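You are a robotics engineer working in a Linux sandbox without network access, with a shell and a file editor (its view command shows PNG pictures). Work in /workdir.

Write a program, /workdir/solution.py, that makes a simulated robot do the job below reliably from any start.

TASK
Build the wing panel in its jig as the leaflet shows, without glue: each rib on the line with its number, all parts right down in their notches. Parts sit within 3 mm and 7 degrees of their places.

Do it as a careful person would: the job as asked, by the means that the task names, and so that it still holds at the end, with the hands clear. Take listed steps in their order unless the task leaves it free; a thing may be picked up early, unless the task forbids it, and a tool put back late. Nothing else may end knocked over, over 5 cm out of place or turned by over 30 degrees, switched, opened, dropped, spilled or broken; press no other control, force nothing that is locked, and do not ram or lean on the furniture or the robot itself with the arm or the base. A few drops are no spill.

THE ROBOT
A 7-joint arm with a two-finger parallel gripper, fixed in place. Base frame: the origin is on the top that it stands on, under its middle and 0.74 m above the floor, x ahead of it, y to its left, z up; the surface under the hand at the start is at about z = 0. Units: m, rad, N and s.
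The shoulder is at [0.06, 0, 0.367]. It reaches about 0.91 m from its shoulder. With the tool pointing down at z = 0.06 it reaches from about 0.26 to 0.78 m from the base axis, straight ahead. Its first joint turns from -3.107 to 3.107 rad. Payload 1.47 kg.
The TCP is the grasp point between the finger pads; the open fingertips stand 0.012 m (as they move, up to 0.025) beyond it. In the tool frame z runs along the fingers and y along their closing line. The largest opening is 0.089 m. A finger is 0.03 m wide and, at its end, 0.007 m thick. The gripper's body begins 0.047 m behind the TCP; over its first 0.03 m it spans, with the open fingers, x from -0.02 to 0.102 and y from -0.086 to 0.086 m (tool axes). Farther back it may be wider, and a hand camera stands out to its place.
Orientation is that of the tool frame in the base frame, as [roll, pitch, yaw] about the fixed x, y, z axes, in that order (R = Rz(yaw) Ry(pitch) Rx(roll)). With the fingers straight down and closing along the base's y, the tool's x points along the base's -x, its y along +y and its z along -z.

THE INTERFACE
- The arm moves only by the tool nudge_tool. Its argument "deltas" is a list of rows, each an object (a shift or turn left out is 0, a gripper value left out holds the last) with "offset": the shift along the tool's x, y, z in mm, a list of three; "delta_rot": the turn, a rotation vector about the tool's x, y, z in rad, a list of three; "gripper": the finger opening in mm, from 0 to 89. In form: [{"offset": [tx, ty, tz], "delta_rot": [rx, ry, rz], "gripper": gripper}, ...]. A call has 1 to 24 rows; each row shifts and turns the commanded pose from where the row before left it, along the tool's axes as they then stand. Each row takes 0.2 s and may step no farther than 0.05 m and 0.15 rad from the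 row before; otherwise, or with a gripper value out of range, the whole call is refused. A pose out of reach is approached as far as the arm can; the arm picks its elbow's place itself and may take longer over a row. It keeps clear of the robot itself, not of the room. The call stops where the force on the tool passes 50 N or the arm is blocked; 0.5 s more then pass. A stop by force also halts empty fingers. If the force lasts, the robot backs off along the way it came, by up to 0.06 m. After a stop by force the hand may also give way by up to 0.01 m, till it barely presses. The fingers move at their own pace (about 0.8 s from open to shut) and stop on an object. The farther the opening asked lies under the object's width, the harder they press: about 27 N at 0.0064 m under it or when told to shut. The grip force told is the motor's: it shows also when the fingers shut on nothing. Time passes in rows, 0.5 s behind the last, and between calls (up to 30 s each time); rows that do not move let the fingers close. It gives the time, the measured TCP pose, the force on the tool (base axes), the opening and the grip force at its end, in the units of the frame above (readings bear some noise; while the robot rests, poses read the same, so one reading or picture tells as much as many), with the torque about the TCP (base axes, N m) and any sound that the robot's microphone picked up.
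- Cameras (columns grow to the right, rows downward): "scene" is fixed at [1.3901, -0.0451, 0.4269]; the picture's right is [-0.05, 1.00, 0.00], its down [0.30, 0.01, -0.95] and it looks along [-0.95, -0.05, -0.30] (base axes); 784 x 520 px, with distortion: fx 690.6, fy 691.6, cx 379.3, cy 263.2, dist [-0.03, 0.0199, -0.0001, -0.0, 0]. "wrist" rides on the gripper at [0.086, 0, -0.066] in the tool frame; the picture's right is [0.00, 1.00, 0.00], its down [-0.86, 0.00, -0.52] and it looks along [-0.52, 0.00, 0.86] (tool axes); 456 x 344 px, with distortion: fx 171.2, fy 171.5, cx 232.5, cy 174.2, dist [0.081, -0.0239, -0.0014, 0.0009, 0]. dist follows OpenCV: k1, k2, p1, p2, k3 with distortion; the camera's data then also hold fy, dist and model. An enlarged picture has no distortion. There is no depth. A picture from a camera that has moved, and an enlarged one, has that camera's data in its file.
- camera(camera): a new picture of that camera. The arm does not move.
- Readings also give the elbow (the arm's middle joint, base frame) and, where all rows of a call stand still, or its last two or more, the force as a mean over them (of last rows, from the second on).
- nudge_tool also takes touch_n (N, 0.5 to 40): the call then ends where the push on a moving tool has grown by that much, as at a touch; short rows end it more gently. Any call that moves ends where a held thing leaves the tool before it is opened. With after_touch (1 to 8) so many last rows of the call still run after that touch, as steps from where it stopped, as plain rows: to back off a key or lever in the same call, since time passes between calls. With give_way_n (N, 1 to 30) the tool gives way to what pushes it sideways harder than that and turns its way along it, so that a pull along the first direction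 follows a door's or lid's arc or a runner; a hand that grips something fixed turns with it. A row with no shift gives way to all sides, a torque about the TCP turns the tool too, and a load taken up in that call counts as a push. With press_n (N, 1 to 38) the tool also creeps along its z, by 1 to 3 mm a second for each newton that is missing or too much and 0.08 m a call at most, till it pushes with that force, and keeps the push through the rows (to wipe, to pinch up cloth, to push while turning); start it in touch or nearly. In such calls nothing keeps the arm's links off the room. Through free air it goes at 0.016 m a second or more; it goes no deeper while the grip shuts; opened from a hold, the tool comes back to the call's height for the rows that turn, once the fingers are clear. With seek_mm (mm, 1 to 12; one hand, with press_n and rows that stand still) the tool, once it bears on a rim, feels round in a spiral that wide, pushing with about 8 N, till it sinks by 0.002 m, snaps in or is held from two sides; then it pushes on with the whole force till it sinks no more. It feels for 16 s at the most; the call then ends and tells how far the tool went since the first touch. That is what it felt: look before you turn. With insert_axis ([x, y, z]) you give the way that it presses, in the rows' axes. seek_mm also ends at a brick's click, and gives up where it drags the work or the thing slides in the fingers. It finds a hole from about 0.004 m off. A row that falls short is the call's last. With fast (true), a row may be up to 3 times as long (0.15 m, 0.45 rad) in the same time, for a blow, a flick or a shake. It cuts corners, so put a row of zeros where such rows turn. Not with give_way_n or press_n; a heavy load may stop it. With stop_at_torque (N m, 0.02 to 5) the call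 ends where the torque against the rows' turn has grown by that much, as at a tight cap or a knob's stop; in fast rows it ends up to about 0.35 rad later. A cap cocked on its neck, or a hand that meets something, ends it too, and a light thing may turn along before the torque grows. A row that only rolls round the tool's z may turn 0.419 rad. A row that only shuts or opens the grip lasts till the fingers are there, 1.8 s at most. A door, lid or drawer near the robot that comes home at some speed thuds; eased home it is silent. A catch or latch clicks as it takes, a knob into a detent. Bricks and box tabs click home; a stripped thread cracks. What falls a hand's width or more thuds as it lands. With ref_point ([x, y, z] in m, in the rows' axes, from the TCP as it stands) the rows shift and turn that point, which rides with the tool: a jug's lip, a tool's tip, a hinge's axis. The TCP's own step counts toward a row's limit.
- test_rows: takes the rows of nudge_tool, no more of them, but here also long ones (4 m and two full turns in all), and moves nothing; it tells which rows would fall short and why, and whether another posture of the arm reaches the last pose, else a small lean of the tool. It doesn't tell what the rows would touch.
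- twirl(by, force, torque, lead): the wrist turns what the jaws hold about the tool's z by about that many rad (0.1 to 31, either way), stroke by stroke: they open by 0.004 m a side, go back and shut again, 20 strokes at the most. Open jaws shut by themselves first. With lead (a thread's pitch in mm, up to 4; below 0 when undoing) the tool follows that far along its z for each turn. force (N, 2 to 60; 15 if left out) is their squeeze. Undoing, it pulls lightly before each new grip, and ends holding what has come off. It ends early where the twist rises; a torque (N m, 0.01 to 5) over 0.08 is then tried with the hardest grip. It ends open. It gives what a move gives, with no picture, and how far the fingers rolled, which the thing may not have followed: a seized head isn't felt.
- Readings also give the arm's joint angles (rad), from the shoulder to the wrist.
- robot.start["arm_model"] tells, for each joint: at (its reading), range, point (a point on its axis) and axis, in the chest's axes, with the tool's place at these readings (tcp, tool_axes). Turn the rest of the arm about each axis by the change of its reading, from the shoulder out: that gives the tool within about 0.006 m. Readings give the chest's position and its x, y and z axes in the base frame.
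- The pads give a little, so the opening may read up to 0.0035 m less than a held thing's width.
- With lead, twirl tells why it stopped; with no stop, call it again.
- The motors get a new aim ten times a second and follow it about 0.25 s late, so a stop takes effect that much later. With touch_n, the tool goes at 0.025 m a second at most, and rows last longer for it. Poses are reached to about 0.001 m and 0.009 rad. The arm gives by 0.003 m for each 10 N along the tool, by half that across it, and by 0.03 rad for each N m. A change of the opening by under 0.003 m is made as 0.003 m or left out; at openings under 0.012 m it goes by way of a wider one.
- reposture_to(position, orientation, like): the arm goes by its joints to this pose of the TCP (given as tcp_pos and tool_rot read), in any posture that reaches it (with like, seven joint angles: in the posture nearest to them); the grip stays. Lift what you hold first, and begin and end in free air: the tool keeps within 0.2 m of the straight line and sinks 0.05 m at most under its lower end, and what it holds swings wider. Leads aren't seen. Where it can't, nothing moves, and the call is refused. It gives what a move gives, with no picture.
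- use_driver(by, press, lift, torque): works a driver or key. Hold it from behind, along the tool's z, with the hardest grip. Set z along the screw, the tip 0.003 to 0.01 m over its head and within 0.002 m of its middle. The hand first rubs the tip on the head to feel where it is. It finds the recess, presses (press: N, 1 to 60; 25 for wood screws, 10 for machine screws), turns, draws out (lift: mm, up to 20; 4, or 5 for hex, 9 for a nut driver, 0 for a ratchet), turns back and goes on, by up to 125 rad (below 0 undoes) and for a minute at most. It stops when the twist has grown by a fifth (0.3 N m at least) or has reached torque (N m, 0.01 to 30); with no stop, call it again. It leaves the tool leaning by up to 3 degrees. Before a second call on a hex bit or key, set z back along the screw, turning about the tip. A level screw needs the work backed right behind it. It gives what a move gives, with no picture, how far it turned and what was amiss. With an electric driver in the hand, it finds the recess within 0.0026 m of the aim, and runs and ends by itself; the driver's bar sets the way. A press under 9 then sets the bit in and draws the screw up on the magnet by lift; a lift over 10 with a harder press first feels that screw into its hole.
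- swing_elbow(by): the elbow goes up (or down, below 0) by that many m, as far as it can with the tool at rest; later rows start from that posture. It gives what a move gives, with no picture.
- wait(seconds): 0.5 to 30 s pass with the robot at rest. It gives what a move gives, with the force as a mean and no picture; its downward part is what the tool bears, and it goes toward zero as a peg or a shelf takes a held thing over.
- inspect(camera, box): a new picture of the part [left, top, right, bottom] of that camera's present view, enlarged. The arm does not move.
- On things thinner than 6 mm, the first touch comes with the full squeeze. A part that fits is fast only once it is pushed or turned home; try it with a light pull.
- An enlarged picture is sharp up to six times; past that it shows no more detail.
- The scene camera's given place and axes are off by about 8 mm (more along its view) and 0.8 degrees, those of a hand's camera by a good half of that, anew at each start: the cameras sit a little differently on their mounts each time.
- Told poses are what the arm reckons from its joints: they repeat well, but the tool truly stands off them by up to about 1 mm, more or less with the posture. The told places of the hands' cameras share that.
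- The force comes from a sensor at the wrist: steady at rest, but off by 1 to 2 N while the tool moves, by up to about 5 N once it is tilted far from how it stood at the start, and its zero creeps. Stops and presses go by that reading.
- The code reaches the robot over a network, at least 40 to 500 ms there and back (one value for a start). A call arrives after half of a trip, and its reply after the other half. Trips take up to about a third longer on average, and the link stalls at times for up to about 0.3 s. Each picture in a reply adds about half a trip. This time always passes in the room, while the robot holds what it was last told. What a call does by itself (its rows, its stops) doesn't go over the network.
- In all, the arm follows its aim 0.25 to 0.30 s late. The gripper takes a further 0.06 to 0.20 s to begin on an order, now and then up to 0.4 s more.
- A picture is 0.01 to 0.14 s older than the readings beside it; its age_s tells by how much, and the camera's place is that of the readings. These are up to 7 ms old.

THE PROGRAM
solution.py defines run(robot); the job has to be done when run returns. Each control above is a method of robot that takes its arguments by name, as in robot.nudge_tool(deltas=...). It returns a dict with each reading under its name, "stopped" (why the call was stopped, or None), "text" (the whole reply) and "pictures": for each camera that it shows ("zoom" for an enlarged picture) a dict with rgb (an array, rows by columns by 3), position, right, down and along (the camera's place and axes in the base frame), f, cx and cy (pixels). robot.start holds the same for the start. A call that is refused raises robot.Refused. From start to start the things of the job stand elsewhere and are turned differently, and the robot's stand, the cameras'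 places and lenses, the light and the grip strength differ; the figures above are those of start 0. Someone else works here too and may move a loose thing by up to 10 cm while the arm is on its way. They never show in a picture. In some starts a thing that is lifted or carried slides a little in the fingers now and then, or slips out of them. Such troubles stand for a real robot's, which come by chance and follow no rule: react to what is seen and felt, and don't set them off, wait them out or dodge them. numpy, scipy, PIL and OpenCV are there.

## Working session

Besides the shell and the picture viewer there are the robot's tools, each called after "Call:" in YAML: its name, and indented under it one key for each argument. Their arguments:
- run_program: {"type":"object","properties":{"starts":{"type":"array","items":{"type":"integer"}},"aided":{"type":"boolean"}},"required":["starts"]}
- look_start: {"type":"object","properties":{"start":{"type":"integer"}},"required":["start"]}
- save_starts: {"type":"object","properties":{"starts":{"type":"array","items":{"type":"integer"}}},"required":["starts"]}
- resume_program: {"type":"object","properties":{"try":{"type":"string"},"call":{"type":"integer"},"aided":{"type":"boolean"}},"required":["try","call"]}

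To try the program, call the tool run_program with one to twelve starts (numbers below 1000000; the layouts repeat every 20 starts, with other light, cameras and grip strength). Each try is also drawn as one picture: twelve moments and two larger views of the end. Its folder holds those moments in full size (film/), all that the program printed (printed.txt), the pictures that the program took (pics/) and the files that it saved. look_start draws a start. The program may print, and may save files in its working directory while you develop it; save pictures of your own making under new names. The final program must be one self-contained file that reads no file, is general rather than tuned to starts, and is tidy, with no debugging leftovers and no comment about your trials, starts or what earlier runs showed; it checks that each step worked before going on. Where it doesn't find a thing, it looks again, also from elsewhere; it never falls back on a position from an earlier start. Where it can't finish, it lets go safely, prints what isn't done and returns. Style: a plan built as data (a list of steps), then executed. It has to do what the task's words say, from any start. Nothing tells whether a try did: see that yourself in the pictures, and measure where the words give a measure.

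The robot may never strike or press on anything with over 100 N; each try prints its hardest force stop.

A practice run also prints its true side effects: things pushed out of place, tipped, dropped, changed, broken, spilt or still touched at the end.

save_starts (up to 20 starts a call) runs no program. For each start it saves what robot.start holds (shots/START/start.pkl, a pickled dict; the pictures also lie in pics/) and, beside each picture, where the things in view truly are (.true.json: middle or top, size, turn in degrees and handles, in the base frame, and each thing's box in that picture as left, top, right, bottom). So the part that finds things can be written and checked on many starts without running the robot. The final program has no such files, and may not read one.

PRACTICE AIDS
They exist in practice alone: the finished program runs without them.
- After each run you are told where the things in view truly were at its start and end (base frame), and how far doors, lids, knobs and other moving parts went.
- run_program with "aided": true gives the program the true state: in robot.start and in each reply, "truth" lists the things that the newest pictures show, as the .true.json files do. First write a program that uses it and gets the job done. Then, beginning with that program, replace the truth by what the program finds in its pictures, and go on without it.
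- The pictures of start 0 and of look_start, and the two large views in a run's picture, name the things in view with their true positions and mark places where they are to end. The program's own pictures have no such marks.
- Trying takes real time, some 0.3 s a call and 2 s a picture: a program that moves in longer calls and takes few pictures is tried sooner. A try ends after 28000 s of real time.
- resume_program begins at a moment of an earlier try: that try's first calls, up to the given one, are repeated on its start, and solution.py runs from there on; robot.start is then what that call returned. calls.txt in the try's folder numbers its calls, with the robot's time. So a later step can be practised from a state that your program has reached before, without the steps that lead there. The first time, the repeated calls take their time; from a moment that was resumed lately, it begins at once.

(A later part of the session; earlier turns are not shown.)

Call:
run_program:
  starts: [220,221,222,223,224,225,226,227,228,229,233,234]

```text
start 220: the program ran to its end; ended at 522 s after 423 calls; force stops 0; side effects: none; picture: runs/063_start220/film.png
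truly, at the start (base frame, m): leading edge middle [0.612, -0.005, 0.019], turned 135.0 degrees; trailing edge middle [0.536, -0.081, 0.018], turned 135.0 degrees; spruce spar middle [0.587, -0.031, 0.016], turned 135.0 degrees; spruce spar middle [0.561, -0.056, 0.016], turned 135.0 degrees; wing rib middle [0.616, -0.374, 0.019], turned 132.0 degrees; wing rib middle [0.296, 0.087, 0.019], turned 157.0 degrees; wing rib middle [0.643, -0.396, 0.019], turned 132.0 degrees; wing rib middle [0.577, -0.318, 0.019], turned 132.0 degrees; wing rib middle [0.237, 0.121, 0.019], turned 157.0 degrees; wing rib middle [0.604, -0.339, 0.019], turned 132.0 degrees; wing rib middle [0.333, 0.087, 0.019], turned 157.0 degrees; wing rib middle [0.272, 0.116, 0.019], turned 157.0 degrees; stick rest middle [0.574, -0.043, 0.006], turned 135.0 degrees; rib holder middle [0.287, 0.107, 0.007], turned 157.0 degrees
truly, at the end (base frame, m): leading edge middle [0.476, -0.111, 0.019], turned 135.0 degrees; trailing edge middle [0.378, -0.208, 0.018], turned 127.0 degrees; spruce spar middle [0.446, -0.142, 0.033], turned 135.0 degrees; spruce spar middle [0.446, -0.142, 0.016], turned 135.0 degrees; wing rib middle [0.524, -0.271, 0.025], turned 135.0 degrees; wing rib middle [0.496, -0.239, 0.025], turned 135.0 degrees; wing rib middle [0.468, -0.207, 0.025], turned 135.0 degrees; wing rib middle [0.441, -0.176, 0.025], turned 135.0 degrees; wing rib middle [0.413, -0.143, 0.025], turned 135.0 degrees; wing rib middle [0.386, -0.112, 0.025], turned 135.0 degrees; wing rib middle [0.358, -0.08, 0.025], turned 135.0 degrees; wing rib middle [0.33, -0.049, 0.025], turned 135.0 degrees; leaflet middle [0.272, -0.337, 0.133], turned 138.0 degrees; rib holder middle [0.618, -0.348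, 0.007], turned 131.0 degrees; stick rest middle [0.574, -0.043, 0.006], turned 135.0 degrees; rib holder middle [0.287, 0.107, 0.007], turned 156.0 degrees
The wing panel is built.

start 221: the program ran to its end; ended at 530 s after 432 calls; force stops 0; side effects: none; picture: runs/063_start221/film.png
truly, at the start (base frame, m): leading edge middle [0.586, 0.026, 0.019], turned 135.0 degrees; trailing edge middle [0.51, -0.051, 0.018], turned 135.0 degrees; spruce spar middle [0.56, 0.001, 0.016], turned 135.0 degrees; spruce spar middle [0.535, -0.025, 0.016], turned 135.0 degrees; wing rib middle [0.659, -0.343, 0.019], turned 134.0 degrees; wing rib middle [0.212, 0.026, 0.019], turned 105.0 degrees; wing rib middle [0.686, -0.363, 0.019], turned 134.0 degrees; wing rib middle [0.618, -0.288, 0.019], turned 134.0 degrees; wing rib middle [0.202, 0.094, 0.019], turned 105.0 degrees; wing rib middle [0.646, -0.308, 0.019], turned 134.0 degrees; wing rib middle [0.235, -0.003, 0.019], turned 105.0 degrees; wing rib middle [0.22, 0.063, 0.019], turned 105.0 degrees; stick rest middle [0.548, -0.012, 0.006], turned 135.0 degrees; leaflet middle [0.225, -0.338, 0.133], turned 133.0 degrees; rib holder middle [0.222, 0.046, 0.007], turned 105.0 degrees; rib holder middle [0.66, -0.318, 0.007], turned 134.0 degrees
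truly, at the end (base frame, m): leading edge middle [0.475, -0.111, 0.019], turned 135.0 degrees; trailing edge middle [0.378, -0.208, 0.018], turned 127.0 degrees; spruce spar middle [0.446, -0.141, 0.033], turned 135.0 degrees; spruce spar middle [0.446, -0.142, 0.016], turned 135.0 degrees; wing rib middle [0.523, -0.27, 0.025], turned 135.0 degrees; wing rib middle [0.496, -0.239, 0.025], turned 135.0 degrees; wing rib middle [0.468, -0.207, 0.025], turned 135.0 degrees; wing rib middle [0.441, -0.175, 0.025], turned 135.0 degrees; wing rib middle [0.413, -0.143, 0.025], turned 135.0 degrees; wing rib middle [0.386, -0.112, 0.025], turned 135.0 degrees; wing rib middle [0.358, -0.08, 0.025], turned 135.0 degrees; wing rib middle [0.33, -0.048, 0.025], turned 135.0 degrees; leaflet middle [0.225, -0.338, 0.133], turned 133.0 degrees; stick rest middle [0.548, -0.012, 0.006], turned 135.0 degrees; rib holder middle [0.222, 0.048, 0.007], turned 105.0 degrees; rib holder middle [0.659, -0.317, 0.007], turned 133.0 degrees
The wing panel is built.

start 222: the program ran to its end; ended at 658 s after 479 calls; force stops 0; side effects: none; picture: runs/063_start222/film.png
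truly, at the start (base frame, m): leading edge middle [0.536, -0.01, 0.019], turned 136.0 degrees; trailing edge middle [0.46, -0.087, 0.018], turned 136.0 degrees; spruce spar middle [0.511, -0.036, 0.016], turned 136.0 degrees; spruce spar middle [0.486, -0.061, 0.016], turned 136.0 degrees; wing rib middle [0.628, -0.37, 0.019], turned 137.0 degrees; wing rib middle [0.222, 0.007, 0.019], turned 128.0 degrees; wing rib middle [0.657, -0.389, 0.019], turned 137.0 degrees; wing rib middle [0.584, -0.318, 0.019], turned 137.0 degrees; wing rib middle [0.187, 0.066, 0.019], turned 128.0 degrees; wing rib middle [0.613, -0.337, 0.019], turned 137.0 degrees; wing rib middle [0.255, -0.01, 0.019], turned 128.0 degrees; wing rib middle [0.215, 0.045, 0.019], turned 128.0 degrees; stick rest middle [0.498, -0.048, 0.006], turned 136.0 degrees; rib holder middle [0.627, -0.346, 0.007], turned 137.0 degrees; leaflet middle [0.19, -0.407, 0.133], turned 137.0 degrees; rib holder middle [0.224, 0.03, 0.007], turned 128.0 degrees
truly, at the end (base frame, m): leading edge middle [0.441, -0.147, 0.019], turned 135.0 degrees; trailing edge middle [0.344, -0.244, 0.018], turned 127.0 degrees; spruce spar middle [0.411, -0.177, 0.033], turned 135.0 degrees; spruce spar middle [0.41, -0.176, 0.016], turned 135.0 degrees; wing rib middle [0.489, -0.306, 0.025], turned 135.0 degrees; wing rib middle [0.462, -0.275, 0.025], turned 135.0 degrees; wing rib middle [0.434, -0.243, 0.025], turned 135.0 degrees; wing rib middle [0.406, -0.211, 0.025], turned 135.0 degrees; wing rib middle [0.379, -0.179, 0.025], turned 135.0 degrees; wing rib middle [0.351, -0.148, 0.025], turned 135.0 degrees; wing rib middle [0.324, -0.116, 0.025], turned 135.0 degrees; wing rib middle [0.296, -0.084,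 0.025], turned 135.0 degrees; leaflet middle [0.19, -0.407, 0.133], turned 137.0 degrees; stick rest middle [0.498, -0.048, 0.006], turned 136.0 degrees; rib holder middle [0.226, 0.027, 0.007], turned 128.0 degrees; rib holder middle [0.629, -0.347, 0.007], turned 138.0 degrees
Trying to seat the rib 1: stopped in row 5: the held thing left the tool; the commanded pose is now the measured one.
Trying to seat the rib 1: stopped in row 5: the held thing left the tool; the commanded pose is now the measured one.
Trying to seat the rib 2: stopped in row 6: the held thing left the tool; the commanded pose is now the measured one.
The wing panel is built.

start 223: the program ran to its end; ended at 697 s after 445 calls; force stops 0; side effects: none; picture: runs/063_start223/film.png
truly, at the start (base frame, m): leading edge middle [0.419, -0.196, 0.019], turned -21.0 degrees; trailing edge middle [0.577, -0.135, 0.018], turned 138.0 degrees; spruce spar middle [0.625, -0.081, 0.016], turned 138.0 degrees; spruce spar middle [0.601, -0.108, 0.016], turned 138.0 degrees; wing rib middle [0.664, -0.4, 0.019], turned 140.0 degrees; wing rib middle [0.348, 0.056, 0.019], turned 139.0 degrees; wing rib middle [0.694, -0.418, 0.019], turned 140.0 degrees; wing rib middle [0.618, -0.35, 0.019], turned 140.0 degrees; wing rib middle [0.303, 0.107, 0.019], turned 139.0 degrees; wing rib middle [0.648, -0.367, 0.019], turned 140.0 degrees; wing rib middle [0.383, 0.045, 0.019], turned 139.0 degrees; wing rib middle [0.334, 0.091, 0.019], turned 139.0 degrees; rib holder middle [0.345, 0.078, 0.007], turned 139.0 degrees; stick rest middle [0.613, -0.095, 0.006], turned 138.0 degrees
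truly, at the end (base frame, m): leading edge middle [0.512, -0.147, 0.019], turned 135.0 degrees; trailing edge middle [0.414, -0.244, 0.018], turned 127.0 degrees; spruce spar middle [0.483, -0.177, 0.033], turned 135.0 degrees; spruce spar middle [0.482, -0.177, 0.016], turned 135.0 degrees; wing rib middle [0.56, -0.306, 0.025], turned 135.0 degrees; wing rib middle [0.533, -0.274, 0.025], turned 135.0 degrees; wing rib middle [0.505, -0.242, 0.025], turned 135.0 degrees; wing rib middle [0.477, -0.211, 0.025], turned 135.0 degrees; wing rib middle [0.45, -0.179, 0.025], turned 135.0 degrees; wing rib middle [0.422, -0.147, 0.025], turned 135.0 degrees; wing rib middle [0.395, -0.115, 0.025], turned 135.0 degrees; wing rib middle [0.367, -0.084, 0.025], turned 135.0 degrees; leaflet middle [0.269, -0.391, 0.133], turned 125.0 degrees; stick rest middle [0.613, -0.095, 0.006], turned 138.0 degrees; rib holder middle [0.668, -0.379, 0.007], turned 139.0 degrees; rib holder middle [0.347, 0.077, 0.007], turned 138.0 degrees
Trying to seat the rib 1: something else comes up with the rib 1.
The wing panel is built.

start 224: the program ran to its end; ended at 551 s after 441 calls; force stops 0; side effects: none; picture: runs/063_start224/film.png
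truly, at the start (base frame, m): leading edge middle [0.638, -0.041, 0.016], turned -54.0 degrees; trailing edge middle [0.527, -0.086, 0.018], turned 132.0 degrees; spruce spar middle [0.58, -0.037, 0.016], turned 132.0 degrees; spruce spar middle [0.553, -0.062, 0.016], turned 132.0 degrees; wing rib middle [0.648, -0.413, 0.019], turned 134.0 degrees; wing rib middle [0.317, 0.065, 0.019], turned 145.0 degrees; wing rib middle [0.675, -0.434, 0.019], turned 134.0 degrees; wing rib middle [0.606, -0.359, 0.019], turned 134.0 degrees; wing rib middle [0.267, 0.112, 0.019], turned 145.0 degrees; wing rib middle [0.634, -0.379, 0.019], turned 134.0 degrees; wing rib middle [0.353, 0.058, 0.019], turned 145.0 degrees; wing rib middle [0.299, 0.099, 0.019], turned 145.0 degrees; stick rest middle [0.567, -0.05, 0.006], turned 132.0 degrees; rib holder middle [0.312, 0.088, 0.007], turned 145.0 degrees; leaflet middle [0.249, -0.384, 0.133], turned 132.0 degrees
truly, at the end (base frame, m): leading edge middle [0.511, -0.146, 0.019], turned 135.0 degrees; trailing edge middle [0.415, -0.243, 0.018], turned 127.0 degrees; spruce spar middle [0.481, -0.175, 0.033], turned 135.0 degrees; spruce spar middle [0.481, -0.177, 0.016], turned 135.0 degrees; wing rib middle [0.56, -0.306, 0.025], turned 135.0 degrees; wing rib middle [0.533, -0.274, 0.025], turned 135.0 degrees; wing rib middle [0.505, -0.242, 0.025], turned 135.0 degrees; wing rib middle [0.477, -0.21, 0.025], turned 135.0 degrees; wing rib middle [0.449, -0.179, 0.025], turned 135.0 degrees; wing rib middle [0.422, -0.147, 0.025], turned 135.0 degrees; wing rib middle [0.394, -0.115, 0.025], turned 135.0 degrees; wing rib middle [0.366, -0.083, 0.025], turned 135.0 degrees; leaflet middle [0.249, -0.384, 0.133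], turned 132.0 degrees; stick rest middle [0.567, -0.05, 0.006], turned 132.0 degrees; rib holder middle [0.65, -0.391, 0.007], turned 135.0 degrees; glue bottle middle [0.439, -0.65, 0.088], turned 155.0 degrees
The wing panel is built.

start 225: the program ran to its end; ended at 551 s after 440 calls; force stops 0; side effects: none; picture: runs/063_start225/film.png
truly, at the start (base frame, m): leading edge middle [0.576, 0.027, 0.019], turned 133.0 degrees; trailing edge middle [0.497, -0.047, 0.018], turned 133.0 degrees; spruce spar middle [0.55, 0.002, 0.016], turned 133.0 degrees; spruce spar middle [0.524, -0.022, 0.016], turned 133.0 degrees; wing rib middle [0.641, -0.348, 0.019], turned 135.0 degrees; wing rib middle [0.303, 0.119, 0.019], turned 111.0 degrees; wing rib middle [0.669, -0.368, 0.019], turned 135.0 degrees; wing rib middle [0.6, -0.294, 0.019], turned 135.0 degrees; wing rib middle [0.288, 0.185, 0.019], turned 111.0 degrees; wing rib middle [0.628, -0.314, 0.019], turned 135.0 degrees; wing rib middle [0.329, 0.092, 0.019], turned 111.0 degrees; wing rib middle [0.308, 0.157, 0.019], turned 111.0 degrees; stick rest middle [0.537, -0.01, 0.006], turned 133.0 degrees; rib holder middle [0.312, 0.14, 0.007], turned 111.0 degrees
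truly, at the end (base frame, m): leading edge middle [0.476, -0.111, 0.019], turned 135.0 degrees; trailing edge middle [0.379, -0.208, 0.018], turned 127.0 degrees; spruce spar middle [0.446, -0.141, 0.033], turned 135.0 degrees; spruce spar middle [0.446, -0.141, 0.016], turned 135.0 degrees; wing rib middle [0.524, -0.271, 0.025], turned 135.0 degrees; wing rib middle [0.496, -0.239, 0.025], turned 135.0 degrees; wing rib middle [0.469, -0.207, 0.025], turned 135.0 degrees; wing rib middle [0.441, -0.175, 0.025], turned 135.0 degrees; wing rib middle [0.413, -0.144, 0.025], turned 135.0 degrees; wing rib middle [0.386, -0.112, 0.025], turned 135.0 degrees; wing rib middle [0.358, -0.08, 0.025], turned 135.0 degrees; wing rib middle [0.331, -0.048, 0.025], turned 135.0 degrees; leaflet middle [0.226, -0.371, 0.133], turned 136.0 degrees; stick rest middle [0.537, -0.01, 0.006], turned 133.0 degrees; rib holder middle [0.642, -0.323, 0.007], turned 135.0 degrees; glue bottle middle [0.403, -0.615, 0.088], turned 155.0 degrees
The wing panel is built.

start 226: the program ran to its end; ended at 530 s after 423 calls; force stops 0; side effects: none; picture: runs/063_start226/film.png
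truly, at the start (base frame, m): leading edge middle [0.554, -0.035, 0.019], turned 133.0 degrees; trailing edge middle [0.475, -0.108, 0.018], turned 133.0 degrees; spruce spar middle [0.528, -0.059, 0.016], turned 133.0 degrees; spruce spar middle [0.502, -0.084, 0.016], turned 133.0 degrees; wing rib middle [0.603, -0.386, 0.019], turned 135.0 degrees; wing rib middle [0.226, 0.002, 0.019], turned 133.0 degrees; wing rib middle [0.631, -0.406, 0.019], turned 135.0 degrees; wing rib middle [0.561, -0.331, 0.019], turned 135.0 degrees; wing rib middle [0.186, 0.058, 0.019], turned 133.0 degrees; wing rib middle [0.589, -0.351, 0.019], turned 135.0 degrees; wing rib middle [0.26, -0.013, 0.019], turned 133.0 degrees; wing rib middle [0.216, 0.039, 0.019], turned 133.0 degrees; stick rest middle [0.515, -0.071, 0.006], turned 133.0 degrees; rib holder middle [0.226, 0.025, 0.007], turned 133.0 degrees
truly, at the end (base frame, m): leading edge middle [0.441, -0.146, 0.019], turned 135.0 degrees; trailing edge middle [0.343, -0.243, 0.018], turned 127.0 degrees; spruce spar middle [0.411, -0.177, 0.033], turned 135.0 degrees; spruce spar middle [0.41, -0.177, 0.016], turned 135.0 degrees; wing rib middle [0.489, -0.306, 0.025], turned 135.0 degrees; wing rib middle [0.461, -0.274, 0.025], turned 135.0 degrees; wing rib middle [0.434, -0.242, 0.025], turned 135.0 degrees; wing rib middle [0.406, -0.211, 0.025], turned 135.0 degrees; wing rib middle [0.378, -0.179, 0.025], turned 135.0 degrees; wing rib middle [0.351, -0.147, 0.025], turned 135.0 degrees; wing rib middle [0.323, -0.115, 0.025], turned 135.0 degrees; wing rib middle [0.295, -0.083, 0.025], turned 135.0 degrees; leaflet middle [0.231, -0.406, 0.133], turned 134.0 degrees; stick rest middle [0.515, -0.071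, 0.006], turned 133.0 degrees; rib holder middle [0.604, -0.361, 0.007], turned 135.0 degrees; rib holder middle [0.226, 0.025, 0.007], turned 133.0 degrees
The wing panel is built.

start 227: the program ran to its end; ended at 584 s after 440 calls; force stops 0; side effects: none; picture: runs/063_start227/film.png
truly, at the start (base frame, m): leading edge middle [0.645, -0.037, 0.019], turned 136.0 degrees; trailing edge middle [0.569, -0.114, 0.018], turned 136.0 degrees; spruce spar middle [0.62, -0.063, 0.016], turned 136.0 degrees; spruce spar middle [0.594, -0.089, 0.016], turned 136.0 degrees; wing rib middle [0.682, -0.389, 0.019], turned 135.0 degrees; wing rib middle [0.257, 0.036, 0.019], turned 106.0 degrees; wing rib middle [0.71, -0.409, 0.019], turned 135.0 degrees; wing rib middle [0.64, -0.334, 0.019], turned 135.0 degrees; wing rib middle [0.247, 0.104, 0.019], turned 106.0 degrees; wing rib middle [0.668, -0.354, 0.019], turned 135.0 degrees; wing rib middle [0.281, 0.008, 0.019], turned 106.0 degrees; wing rib middle [0.265, 0.074, 0.019], turned 106.0 degrees; stick rest middle [0.607, -0.076, 0.006], turned 136.0 degrees; leaflet middle [0.282, -0.371, 0.133], turned 139.0 degrees; rib holder middle [0.267, 0.057, 0.007], turned 106.0 degrees
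truly, at the end (base frame, m): leading edge middle [0.511, -0.146, 0.019], turned 135.0 degrees; trailing edge middle [0.414, -0.244, 0.018], turned 127.0 degrees; spruce spar middle [0.482, -0.177, 0.033], turned 135.0 degrees; spruce spar middle [0.481, -0.177, 0.016], turned 135.0 degrees; wing rib middle [0.559, -0.306, 0.025], turned 135.0 degrees; wing rib middle [0.532, -0.274, 0.025], turned 135.0 degrees; wing rib middle [0.504, -0.242, 0.025], turned 135.0 degrees; wing rib middle [0.477, -0.21, 0.025], turned 135.0 degrees; wing rib middle [0.449, -0.179, 0.025], turned 135.0 degrees; wing rib middle [0.422, -0.147, 0.025], turned 135.0 degrees; wing rib middle [0.394, -0.115, 0.025], turned 135.0 degrees; wing rib middle [0.367, -0.083, 0.025], turned 135.0 degrees; leaflet middle [0.282, -0.371, 0.133], turned 139.0 degrees; stick rest middle [0.607, -0.076, 0.006], turned 136.0 degrees; rib holder middle [0.684, -0.366, 0.007], turned 135.0 degrees; rib holder middle [0.267, 0.057, 0.007], turned 106.0 degrees
The wing panel is built.

start 228: the program ran to its end; ended at 623 s after 439 calls; force stops 0; side effects: none; picture: runs/063_start228/film.png
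truly, at the start (base frame, m): leading edge middle [0.631, -0.041, 0.019], turned 135.0 degrees; trailing edge middle [0.555, -0.117, 0.018], turned 135.0 degrees; spruce spar middle [0.606, -0.066, 0.016], turned 135.0 degrees; spruce spar middle [0.58, -0.092, 0.016], turned 135.0 degrees; wing rib middle [0.678, -0.388, 0.019], turned 136.0 degrees; wing rib middle [0.244, -0.025, 0.019], turned 131.0 degrees; wing rib middle [0.707, -0.408, 0.019], turned 136.0 degrees; wing rib middle [0.635, -0.334, 0.019], turned 136.0 degrees; wing rib middle [0.206, 0.032, 0.019], turned 131.0 degrees; wing rib middle [0.664, -0.354, 0.019], turned 136.0 degrees; wing rib middle [0.277, -0.042, 0.019], turned 131.0 degrees; wing rib middle [0.235, 0.012, 0.019], turned 131.0 degrees; leaflet middle [0.302, -0.36, 0.133], turned 134.0 degrees; masking tape middle [-0.007, -0.233, 0.013], turned -45.0 degrees; glue bottle middle [0.439, -0.65, 0.088], turned 155.0 degrees
truly, at the end (base frame, m): leading edge middle [0.511, -0.146, 0.019], turned 135.0 degrees; trailing edge middle [0.414, -0.244, 0.018], turned 127.0 degrees; spruce spar middle [0.482, -0.177, 0.033], turned 135.0 degrees; spruce spar middle [0.482, -0.177, 0.016], turned 135.0 degrees; wing rib middle [0.56, -0.306, 0.025], turned 135.0 degrees; wing rib middle [0.532, -0.274, 0.025], turned 135.0 degrees; wing rib middle [0.505, -0.242, 0.025], turned 135.0 degrees; wing rib middle [0.477, -0.21, 0.025], turned 135.0 degrees; wing rib middle [0.449, -0.179, 0.025], turned 135.0 degrees; wing rib middle [0.422, -0.147, 0.025], turned 135.0 degrees; wing rib middle [0.394, -0.115, 0.025], turned 135.0 degrees; wing rib middle [0.367, -0.083, 0.025], turned 135.0 degrees; leaflet middle [0.302, -0.36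, 0.133], turned 134.0 degrees; stick rest middle [0.593, -0.079, 0.006], turned 135.0 degrees; rib holder middle [0.248, -0.006, 0.007], turned 130.0 degrees; rib holder middle [0.682, -0.367, 0.007], turned 135.0 degrees
The wing panel is built.

start 229: the program ran to its end; ended at 543 s after 433 calls; force stops 0; side effects: none; picture: runs/063_start229/film.png
truly, at the start (base frame, m): leading edge middle [0.587, -0.045, 0.007], turned 133.0 degrees; trailing edge middle [0.454, -0.091, 0.018], turned 132.0 degrees; spruce spar middle [0.508, -0.043, 0.016], turned 132.0 degrees; spruce spar middle [0.481, -0.067, 0.016], turned 132.0 degrees; wing rib middle [0.541, -0.379, 0.019], turned 134.0 degrees; wing rib middle [0.27, 0.099, 0.019], turned 113.0 degrees; wing rib middle [0.569, -0.399, 0.019], turned 134.0 degrees; wing rib middle [0.5, -0.324, 0.019], turned 134.0 degrees; wing rib middle [0.251, 0.165, 0.019], turned 113.0 degrees; wing rib middle [0.528, -0.344, 0.019], turned 134.0 degrees; wing rib middle [0.296, 0.073, 0.019], turned 113.0 degrees; wing rib middle [0.273, 0.137, 0.019], turned 113.0 degrees; stick rest middle [0.494, -0.055, 0.006], turned 132.0 degrees; rib holder middle [0.277, 0.12, 0.007], turned 113.0 degrees
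truly, at the end (base frame, m): leading edge middle [0.405, -0.111, 0.019], turned 135.0 degrees; trailing edge middle [0.308, -0.209, 0.018], turned 127.0 degrees; spruce spar middle [0.375, -0.141, 0.033], turned 135.0 degrees; spruce spar middle [0.375, -0.141, 0.016], turned 135.0 degrees; wing rib middle [0.454, -0.271, 0.025], turned 135.0 degrees; wing rib middle [0.426, -0.239, 0.025], turned 135.0 degrees; wing rib middle [0.398, -0.207, 0.025], turned 135.0 degrees; wing rib middle [0.371, -0.176, 0.025], turned 135.0 degrees; wing rib middle [0.343, -0.144, 0.025], turned 135.0 degrees; wing rib middle [0.315, -0.112, 0.025], turned 135.0 degrees; wing rib middle [0.288, -0.08, 0.025], turned 135.0 degrees; wing rib middle [0.26, -0.048, 0.025], turned 135.0 degrees; leaflet middle [0.202, -0.353, 0.133], turned 136.0 degrees; rib holder middle [0.543, -0.355, 0.007], turned 134.0 degrees; stick rest middle [0.497, -0.053, 0.006], turned 132.0 degrees; glue bottle middle [0.333, -0.615, 0.088], turned 155.0 degrees
The wing panel is built.

start 233: the program ran to its end; ended at 698 s after 480 calls; force stops 0; side effects: none; picture: runs/063_start233/film.png
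truly, at the start (base frame, m): leading edge middle [0.498, -0.226, 0.019], turned 120.0 degrees; trailing edge middle [0.476, -0.024, 0.018], turned 134.0 degrees; spruce spar middle [0.527, 0.026, 0.016], turned 134.0 degrees; spruce spar middle [0.502, 0.001, 0.016], turned 134.0 degrees; wing rib middle [0.682, -0.389, 0.019], turned 135.0 degrees; wing rib middle [0.264, 0.004, 0.019], turned 109.0 degrees; wing rib middle [0.71, -0.409, 0.019], turned 135.0 degrees; wing rib middle [0.64, -0.334, 0.019], turned 135.0 degrees; wing rib middle [0.25, 0.071, 0.019], turned 109.0 degrees; wing rib middle [0.668, -0.354, 0.019], turned 135.0 degrees; wing rib middle [0.289, -0.023, 0.019], turned 109.0 degrees; wing rib middle [0.269, 0.042, 0.019], turned 109.0 degrees; leaflet middle [0.318, -0.371, 0.133], turned 136.0 degrees; rib holder middle [0.272, 0.025, 0.007], turned 109.0 degrees; stick rest middle [0.515, 0.013, 0.006], turned 134.0 degrees
truly, at the end (base frame, m): leading edge middle [0.512, -0.147, 0.019], turned 135.0 degrees; trailing edge middle [0.414, -0.244, 0.018], turned 127.0 degrees; spruce spar middle [0.481, -0.178, 0.033], turned 135.0 degrees; spruce spar middle [0.481, -0.177, 0.016], turned 135.0 degrees; wing rib middle [0.56, -0.307, 0.025], turned 135.0 degrees; wing rib middle [0.532, -0.275, 0.025], turned 135.0 degrees; wing rib middle [0.504, -0.243, 0.025], turned 135.0 degrees; wing rib middle [0.477, -0.212, 0.025], turned 135.0 degrees; wing rib middle [0.449, -0.18, 0.025], turned 135.0 degrees; wing rib middle [0.421, -0.148, 0.025], turned 135.0 degrees; wing rib middle [0.394, -0.116, 0.025], turned 135.0 degrees; wing rib middle [0.366, -0.084, 0.025], turned 135.0 degrees; leaflet middle [0.318, -0.371, 0.133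], turned 136.0 degrees; rib holder middle [0.687, -0.368, 0.007], turned 135.0 degrees; rib holder middle [0.273, 0.022, 0.007], turned 109.0 degrees; stick rest middle [0.515, 0.013, 0.006], turned 134.0 degrees
Trying to seat the rib 3: stopped in row 5: the held thing left the tool; the commanded pose is now the measured one.
The wing panel is built.

start 234: the program ran to its end; ended at 572 s after 443 calls; force stops 0; side effects: none; picture: runs/063_start234/film.png
truly, at the start (base frame, m): leading edge middle [0.492, -0.024, 0.019], turned 135.0 degrees; trailing edge middle [0.415, -0.1, 0.018], turned 135.0 degrees; spruce spar middle [0.466, -0.049, 0.016], turned 135.0 degrees; spruce spar middle [0.44, -0.074, 0.016], turned 135.0 degrees; wing rib middle [0.547, -0.373, 0.019], turned 137.0 degrees; wing rib middle [0.243, 0.1, 0.019], turned 141.0 degrees; wing rib middle [0.576, -0.392, 0.019], turned 137.0 degrees; wing rib middle [0.504, -0.319, 0.019], turned 137.0 degrees; wing rib middle [0.196, 0.15, 0.019], turned 141.0 degrees; wing rib middle [0.532, -0.339, 0.019], turned 137.0 degrees; wing rib middle [0.279, 0.09, 0.019], turned 141.0 degrees; wing rib middle [0.228, 0.135, 0.019], turned 141.0 degrees; stick rest middle [0.453, -0.062, 0.006], turned 135.0 degrees; rib holder middle [0.239, 0.123, 0.007], turned 141.0 degrees
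truly, at the end (base frame, m): leading edge middle [0.369, -0.146, 0.019], turned 135.0 degrees; trailing edge middle [0.272, -0.243, 0.018], turned 127.0 degrees; spruce spar middle [0.34, -0.177, 0.033], turned 135.0 degrees; spruce spar middle [0.339, -0.177, 0.016], turned 135.0 degrees; wing rib middle [0.417, -0.306, 0.025], turned 135.0 degrees; wing rib middle [0.39, -0.274, 0.025], turned 135.0 degrees; wing rib middle [0.362, -0.242, 0.025], turned 135.0 degrees; wing rib middle [0.335, -0.211, 0.025], turned 135.0 degrees; wing rib middle [0.307, -0.179, 0.025], turned 135.0 degrees; wing rib middle [0.279, -0.147, 0.025], turned 135.0 degrees; wing rib middle [0.251, -0.115, 0.025], turned 135.0 degrees; wing rib middle [0.224, -0.084, 0.025], turned 135.0 degrees; leaflet middle [0.136, -0.392, 0.133], turned 121.0 degrees; stick rest middle [0.453, -0.062, 0.006], turned 135.0 degrees; rib holder middle [0.545, -0.346, 0.007], turned 137.0 degrees; glue bottle middle [0.297, -0.65, 0.088], turned 155.0 degrees
The wing panel is built.
```

```bash
cd /workdir && cmp solution.py runs/063_start234/solution.py && cmp solution.py runs/062_start210/solution.py && echo same; grep -n "#" solution.py | grep -v -- "-----" | cut -c1-130; ls runs/063_start222/pics/*.png | tail -6; python3 - <<'E'
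from PIL import Image
import glob
fs=sorted(glob.glob('/workdir/runs/063_start222/pics/*.png'))
ims=[Image.open(f).convert('RGB') for f in (fs[-9],fs[-8],fs[-5],fs[-4],fs[-3],fs[-1])]
W=Image.new('RGB',(456*3,344*2))
for i,m in enumerate(ims): W.paste(m.resize((456,344)),(456*(i%3),344*(i//3)))
W.save('/workdir/tmp/end.png')
E
```

```text
same
243:        self.home = None            # its pose before it was first taken
244:        self.left_at = None         # where the hand last let go of it, or lost it
268:        self.mount = np.eye(4)      # from its told pose to its true one
269:        self.gains = np.ones(3)     # make the plan's paper grey
386:                if place is not pose:       # a close neighbour shades the edge
408:        self.worth = min(1, 12 / max(found.sum(), 1))      # neighbouring points err alike
524:WRIST_OFFSET = (0.247, 0.076)       # of the wrist from the TCP: along the tool and across it
525:STRETCH = (0.185, 0.642)            # the usable distances from the shoulder to the wrist
526:SHUT = 1.5 * MM                     # the fingers hold nothing at a smaller opening
527:GIVE = (0.15 * MM, 0.3 * MM)        # of the arm for each newton: across the tool and along it
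586:        self.aim = self.at          # the pose that the next row starts from
726:LOOSE = np.array([0.01, 0.01, 0.01, 0.05, 0.05, 0.1])     # spread of a pose that is barely known
727:SHOVED = np.array([0.01, 0.01, 0.0003, 0.02, 0.002, 0.1])  # and of a part that has been knocked
854:        if agreement(edges) < 0.85:         # it may lean a little more or less
876:LOOKING_HEIGHT = 0.16       # of the TCP
877:TIPPING_PLACE = np.array([0.45, 0.10, 0.28])    # where the hand has room to turn past level
878:LEAFLET_LINE = 0.14         # beyond this y of the jig's frame the hand keeps high
1072:            if part.pose is None:           # in its seat, it may not stand out from the others
1081:            for other in self.parts:        # one of them may have been mistaken for it
1101:        if part.is_spar:            # it may have come to stand on a corner over a notch, or off it
1124:SPARE = 14 * MM             # how much wider than a part the fingers open
1125:HOVER = 0.04                # over a part or its seat
1126:CARRYING_HEIGHT = 0.09      # of the TCP
1127:STRIP_HOVER = 0.03          # strips, which roll and bounce if they fall, are kept lower:
1128:STRIP_CLEARANCE = 0.044     # their lowest corner just clears the ribs
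1129:ROLLING_PLACE = frame((0, 71 * MM, 0), (0, 0, SWEEP))      # on the plan, between the blocks
1131:ROLLING_STROKE = ((11, 0), (23, 0), (35, 5), (37, 20))      # onward and up, in mm
1132:RIB_GRIP = -25 * MM         # behind the spar notches
1134:RIB_AIM = frame((-0.3 * MM, 0.3 * MM, 0))      # from its seat to the middle of its play
1135:HOLDER_MIDDLE = -8 * MM     # along a rib that stands in its holder
1138:PATIENCE = 3000             # seconds for the whole job
1139:IN_HAND = [MM, 0.5 * MM, 5 * MM, 0.005, 0.1, 0.005]        # how a held part may have slid
1140:IN_JIG = [0.2 * MM, 2 * MM, MM, 0.01, 0.01, 0.02]          # the play of a seated part
1174:        self.depth = high[2] - heights.min(0).max()     # how far down its sides both pads reach
1175:        self.rise = high[2] - low[2] - above            # of the part over the lowest fingertip
1280:        self.in_hand = None         # the part in the fingers,
1281:        self.held = None            # its pose in the tool's frame,
1282:        self.taken_from = None      # and its pose before it was taken
1284:        self.built = 0              # how many of the parts have been seated so far
1285:        self.stirred = False        # whether they may have shifted since they were looked over
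1613:        arm.grip(arm.opening + 8 * MM)      # it drops the last bit, and is set straight again
1738:        except (Trouble, ValueError, cv2.error) as trouble:     # the latter from a useless picture
runs/063_start222/pics/512_zoom.png
runs/063_start222/pics/514_zoom.png
runs/063_start222/pics/515_zoom.png
runs/063_start222/pics/517_zoom.png
runs/063_start222/pics/518_zoom.png
runs/063_start222/pics/519_zoom.png
```

View /workdir/tmp/end.png

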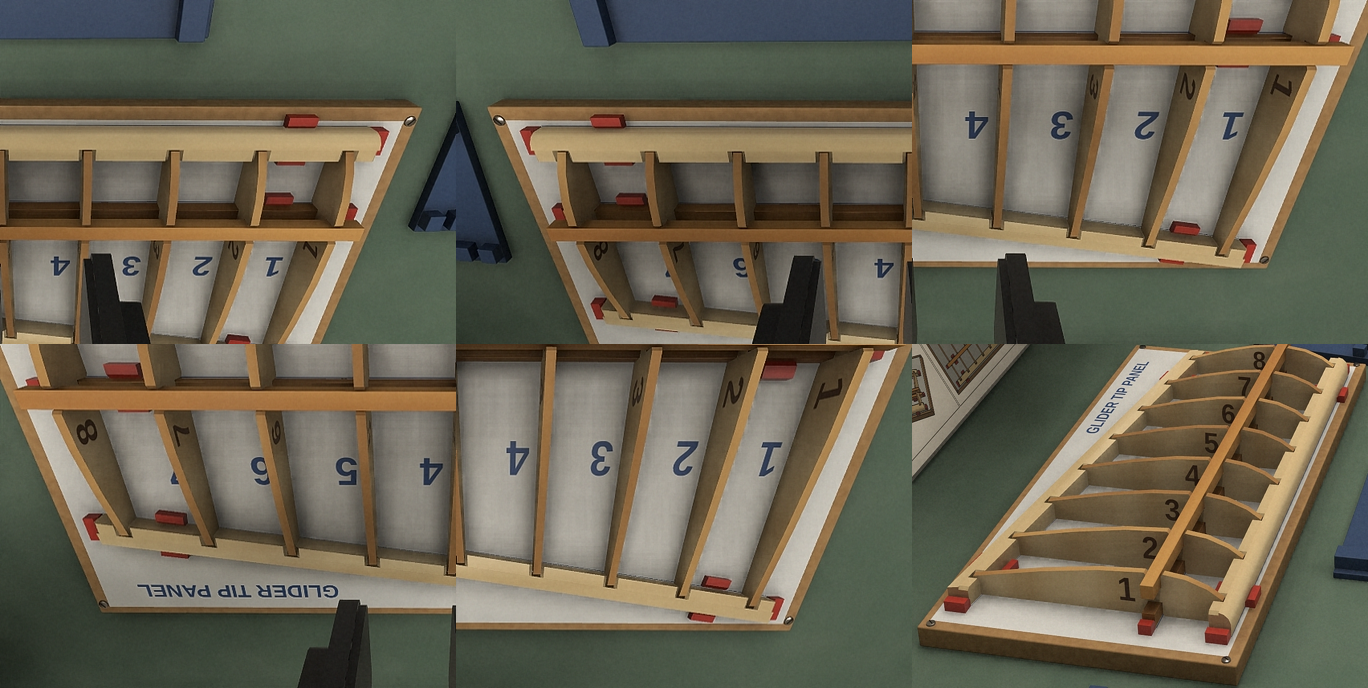

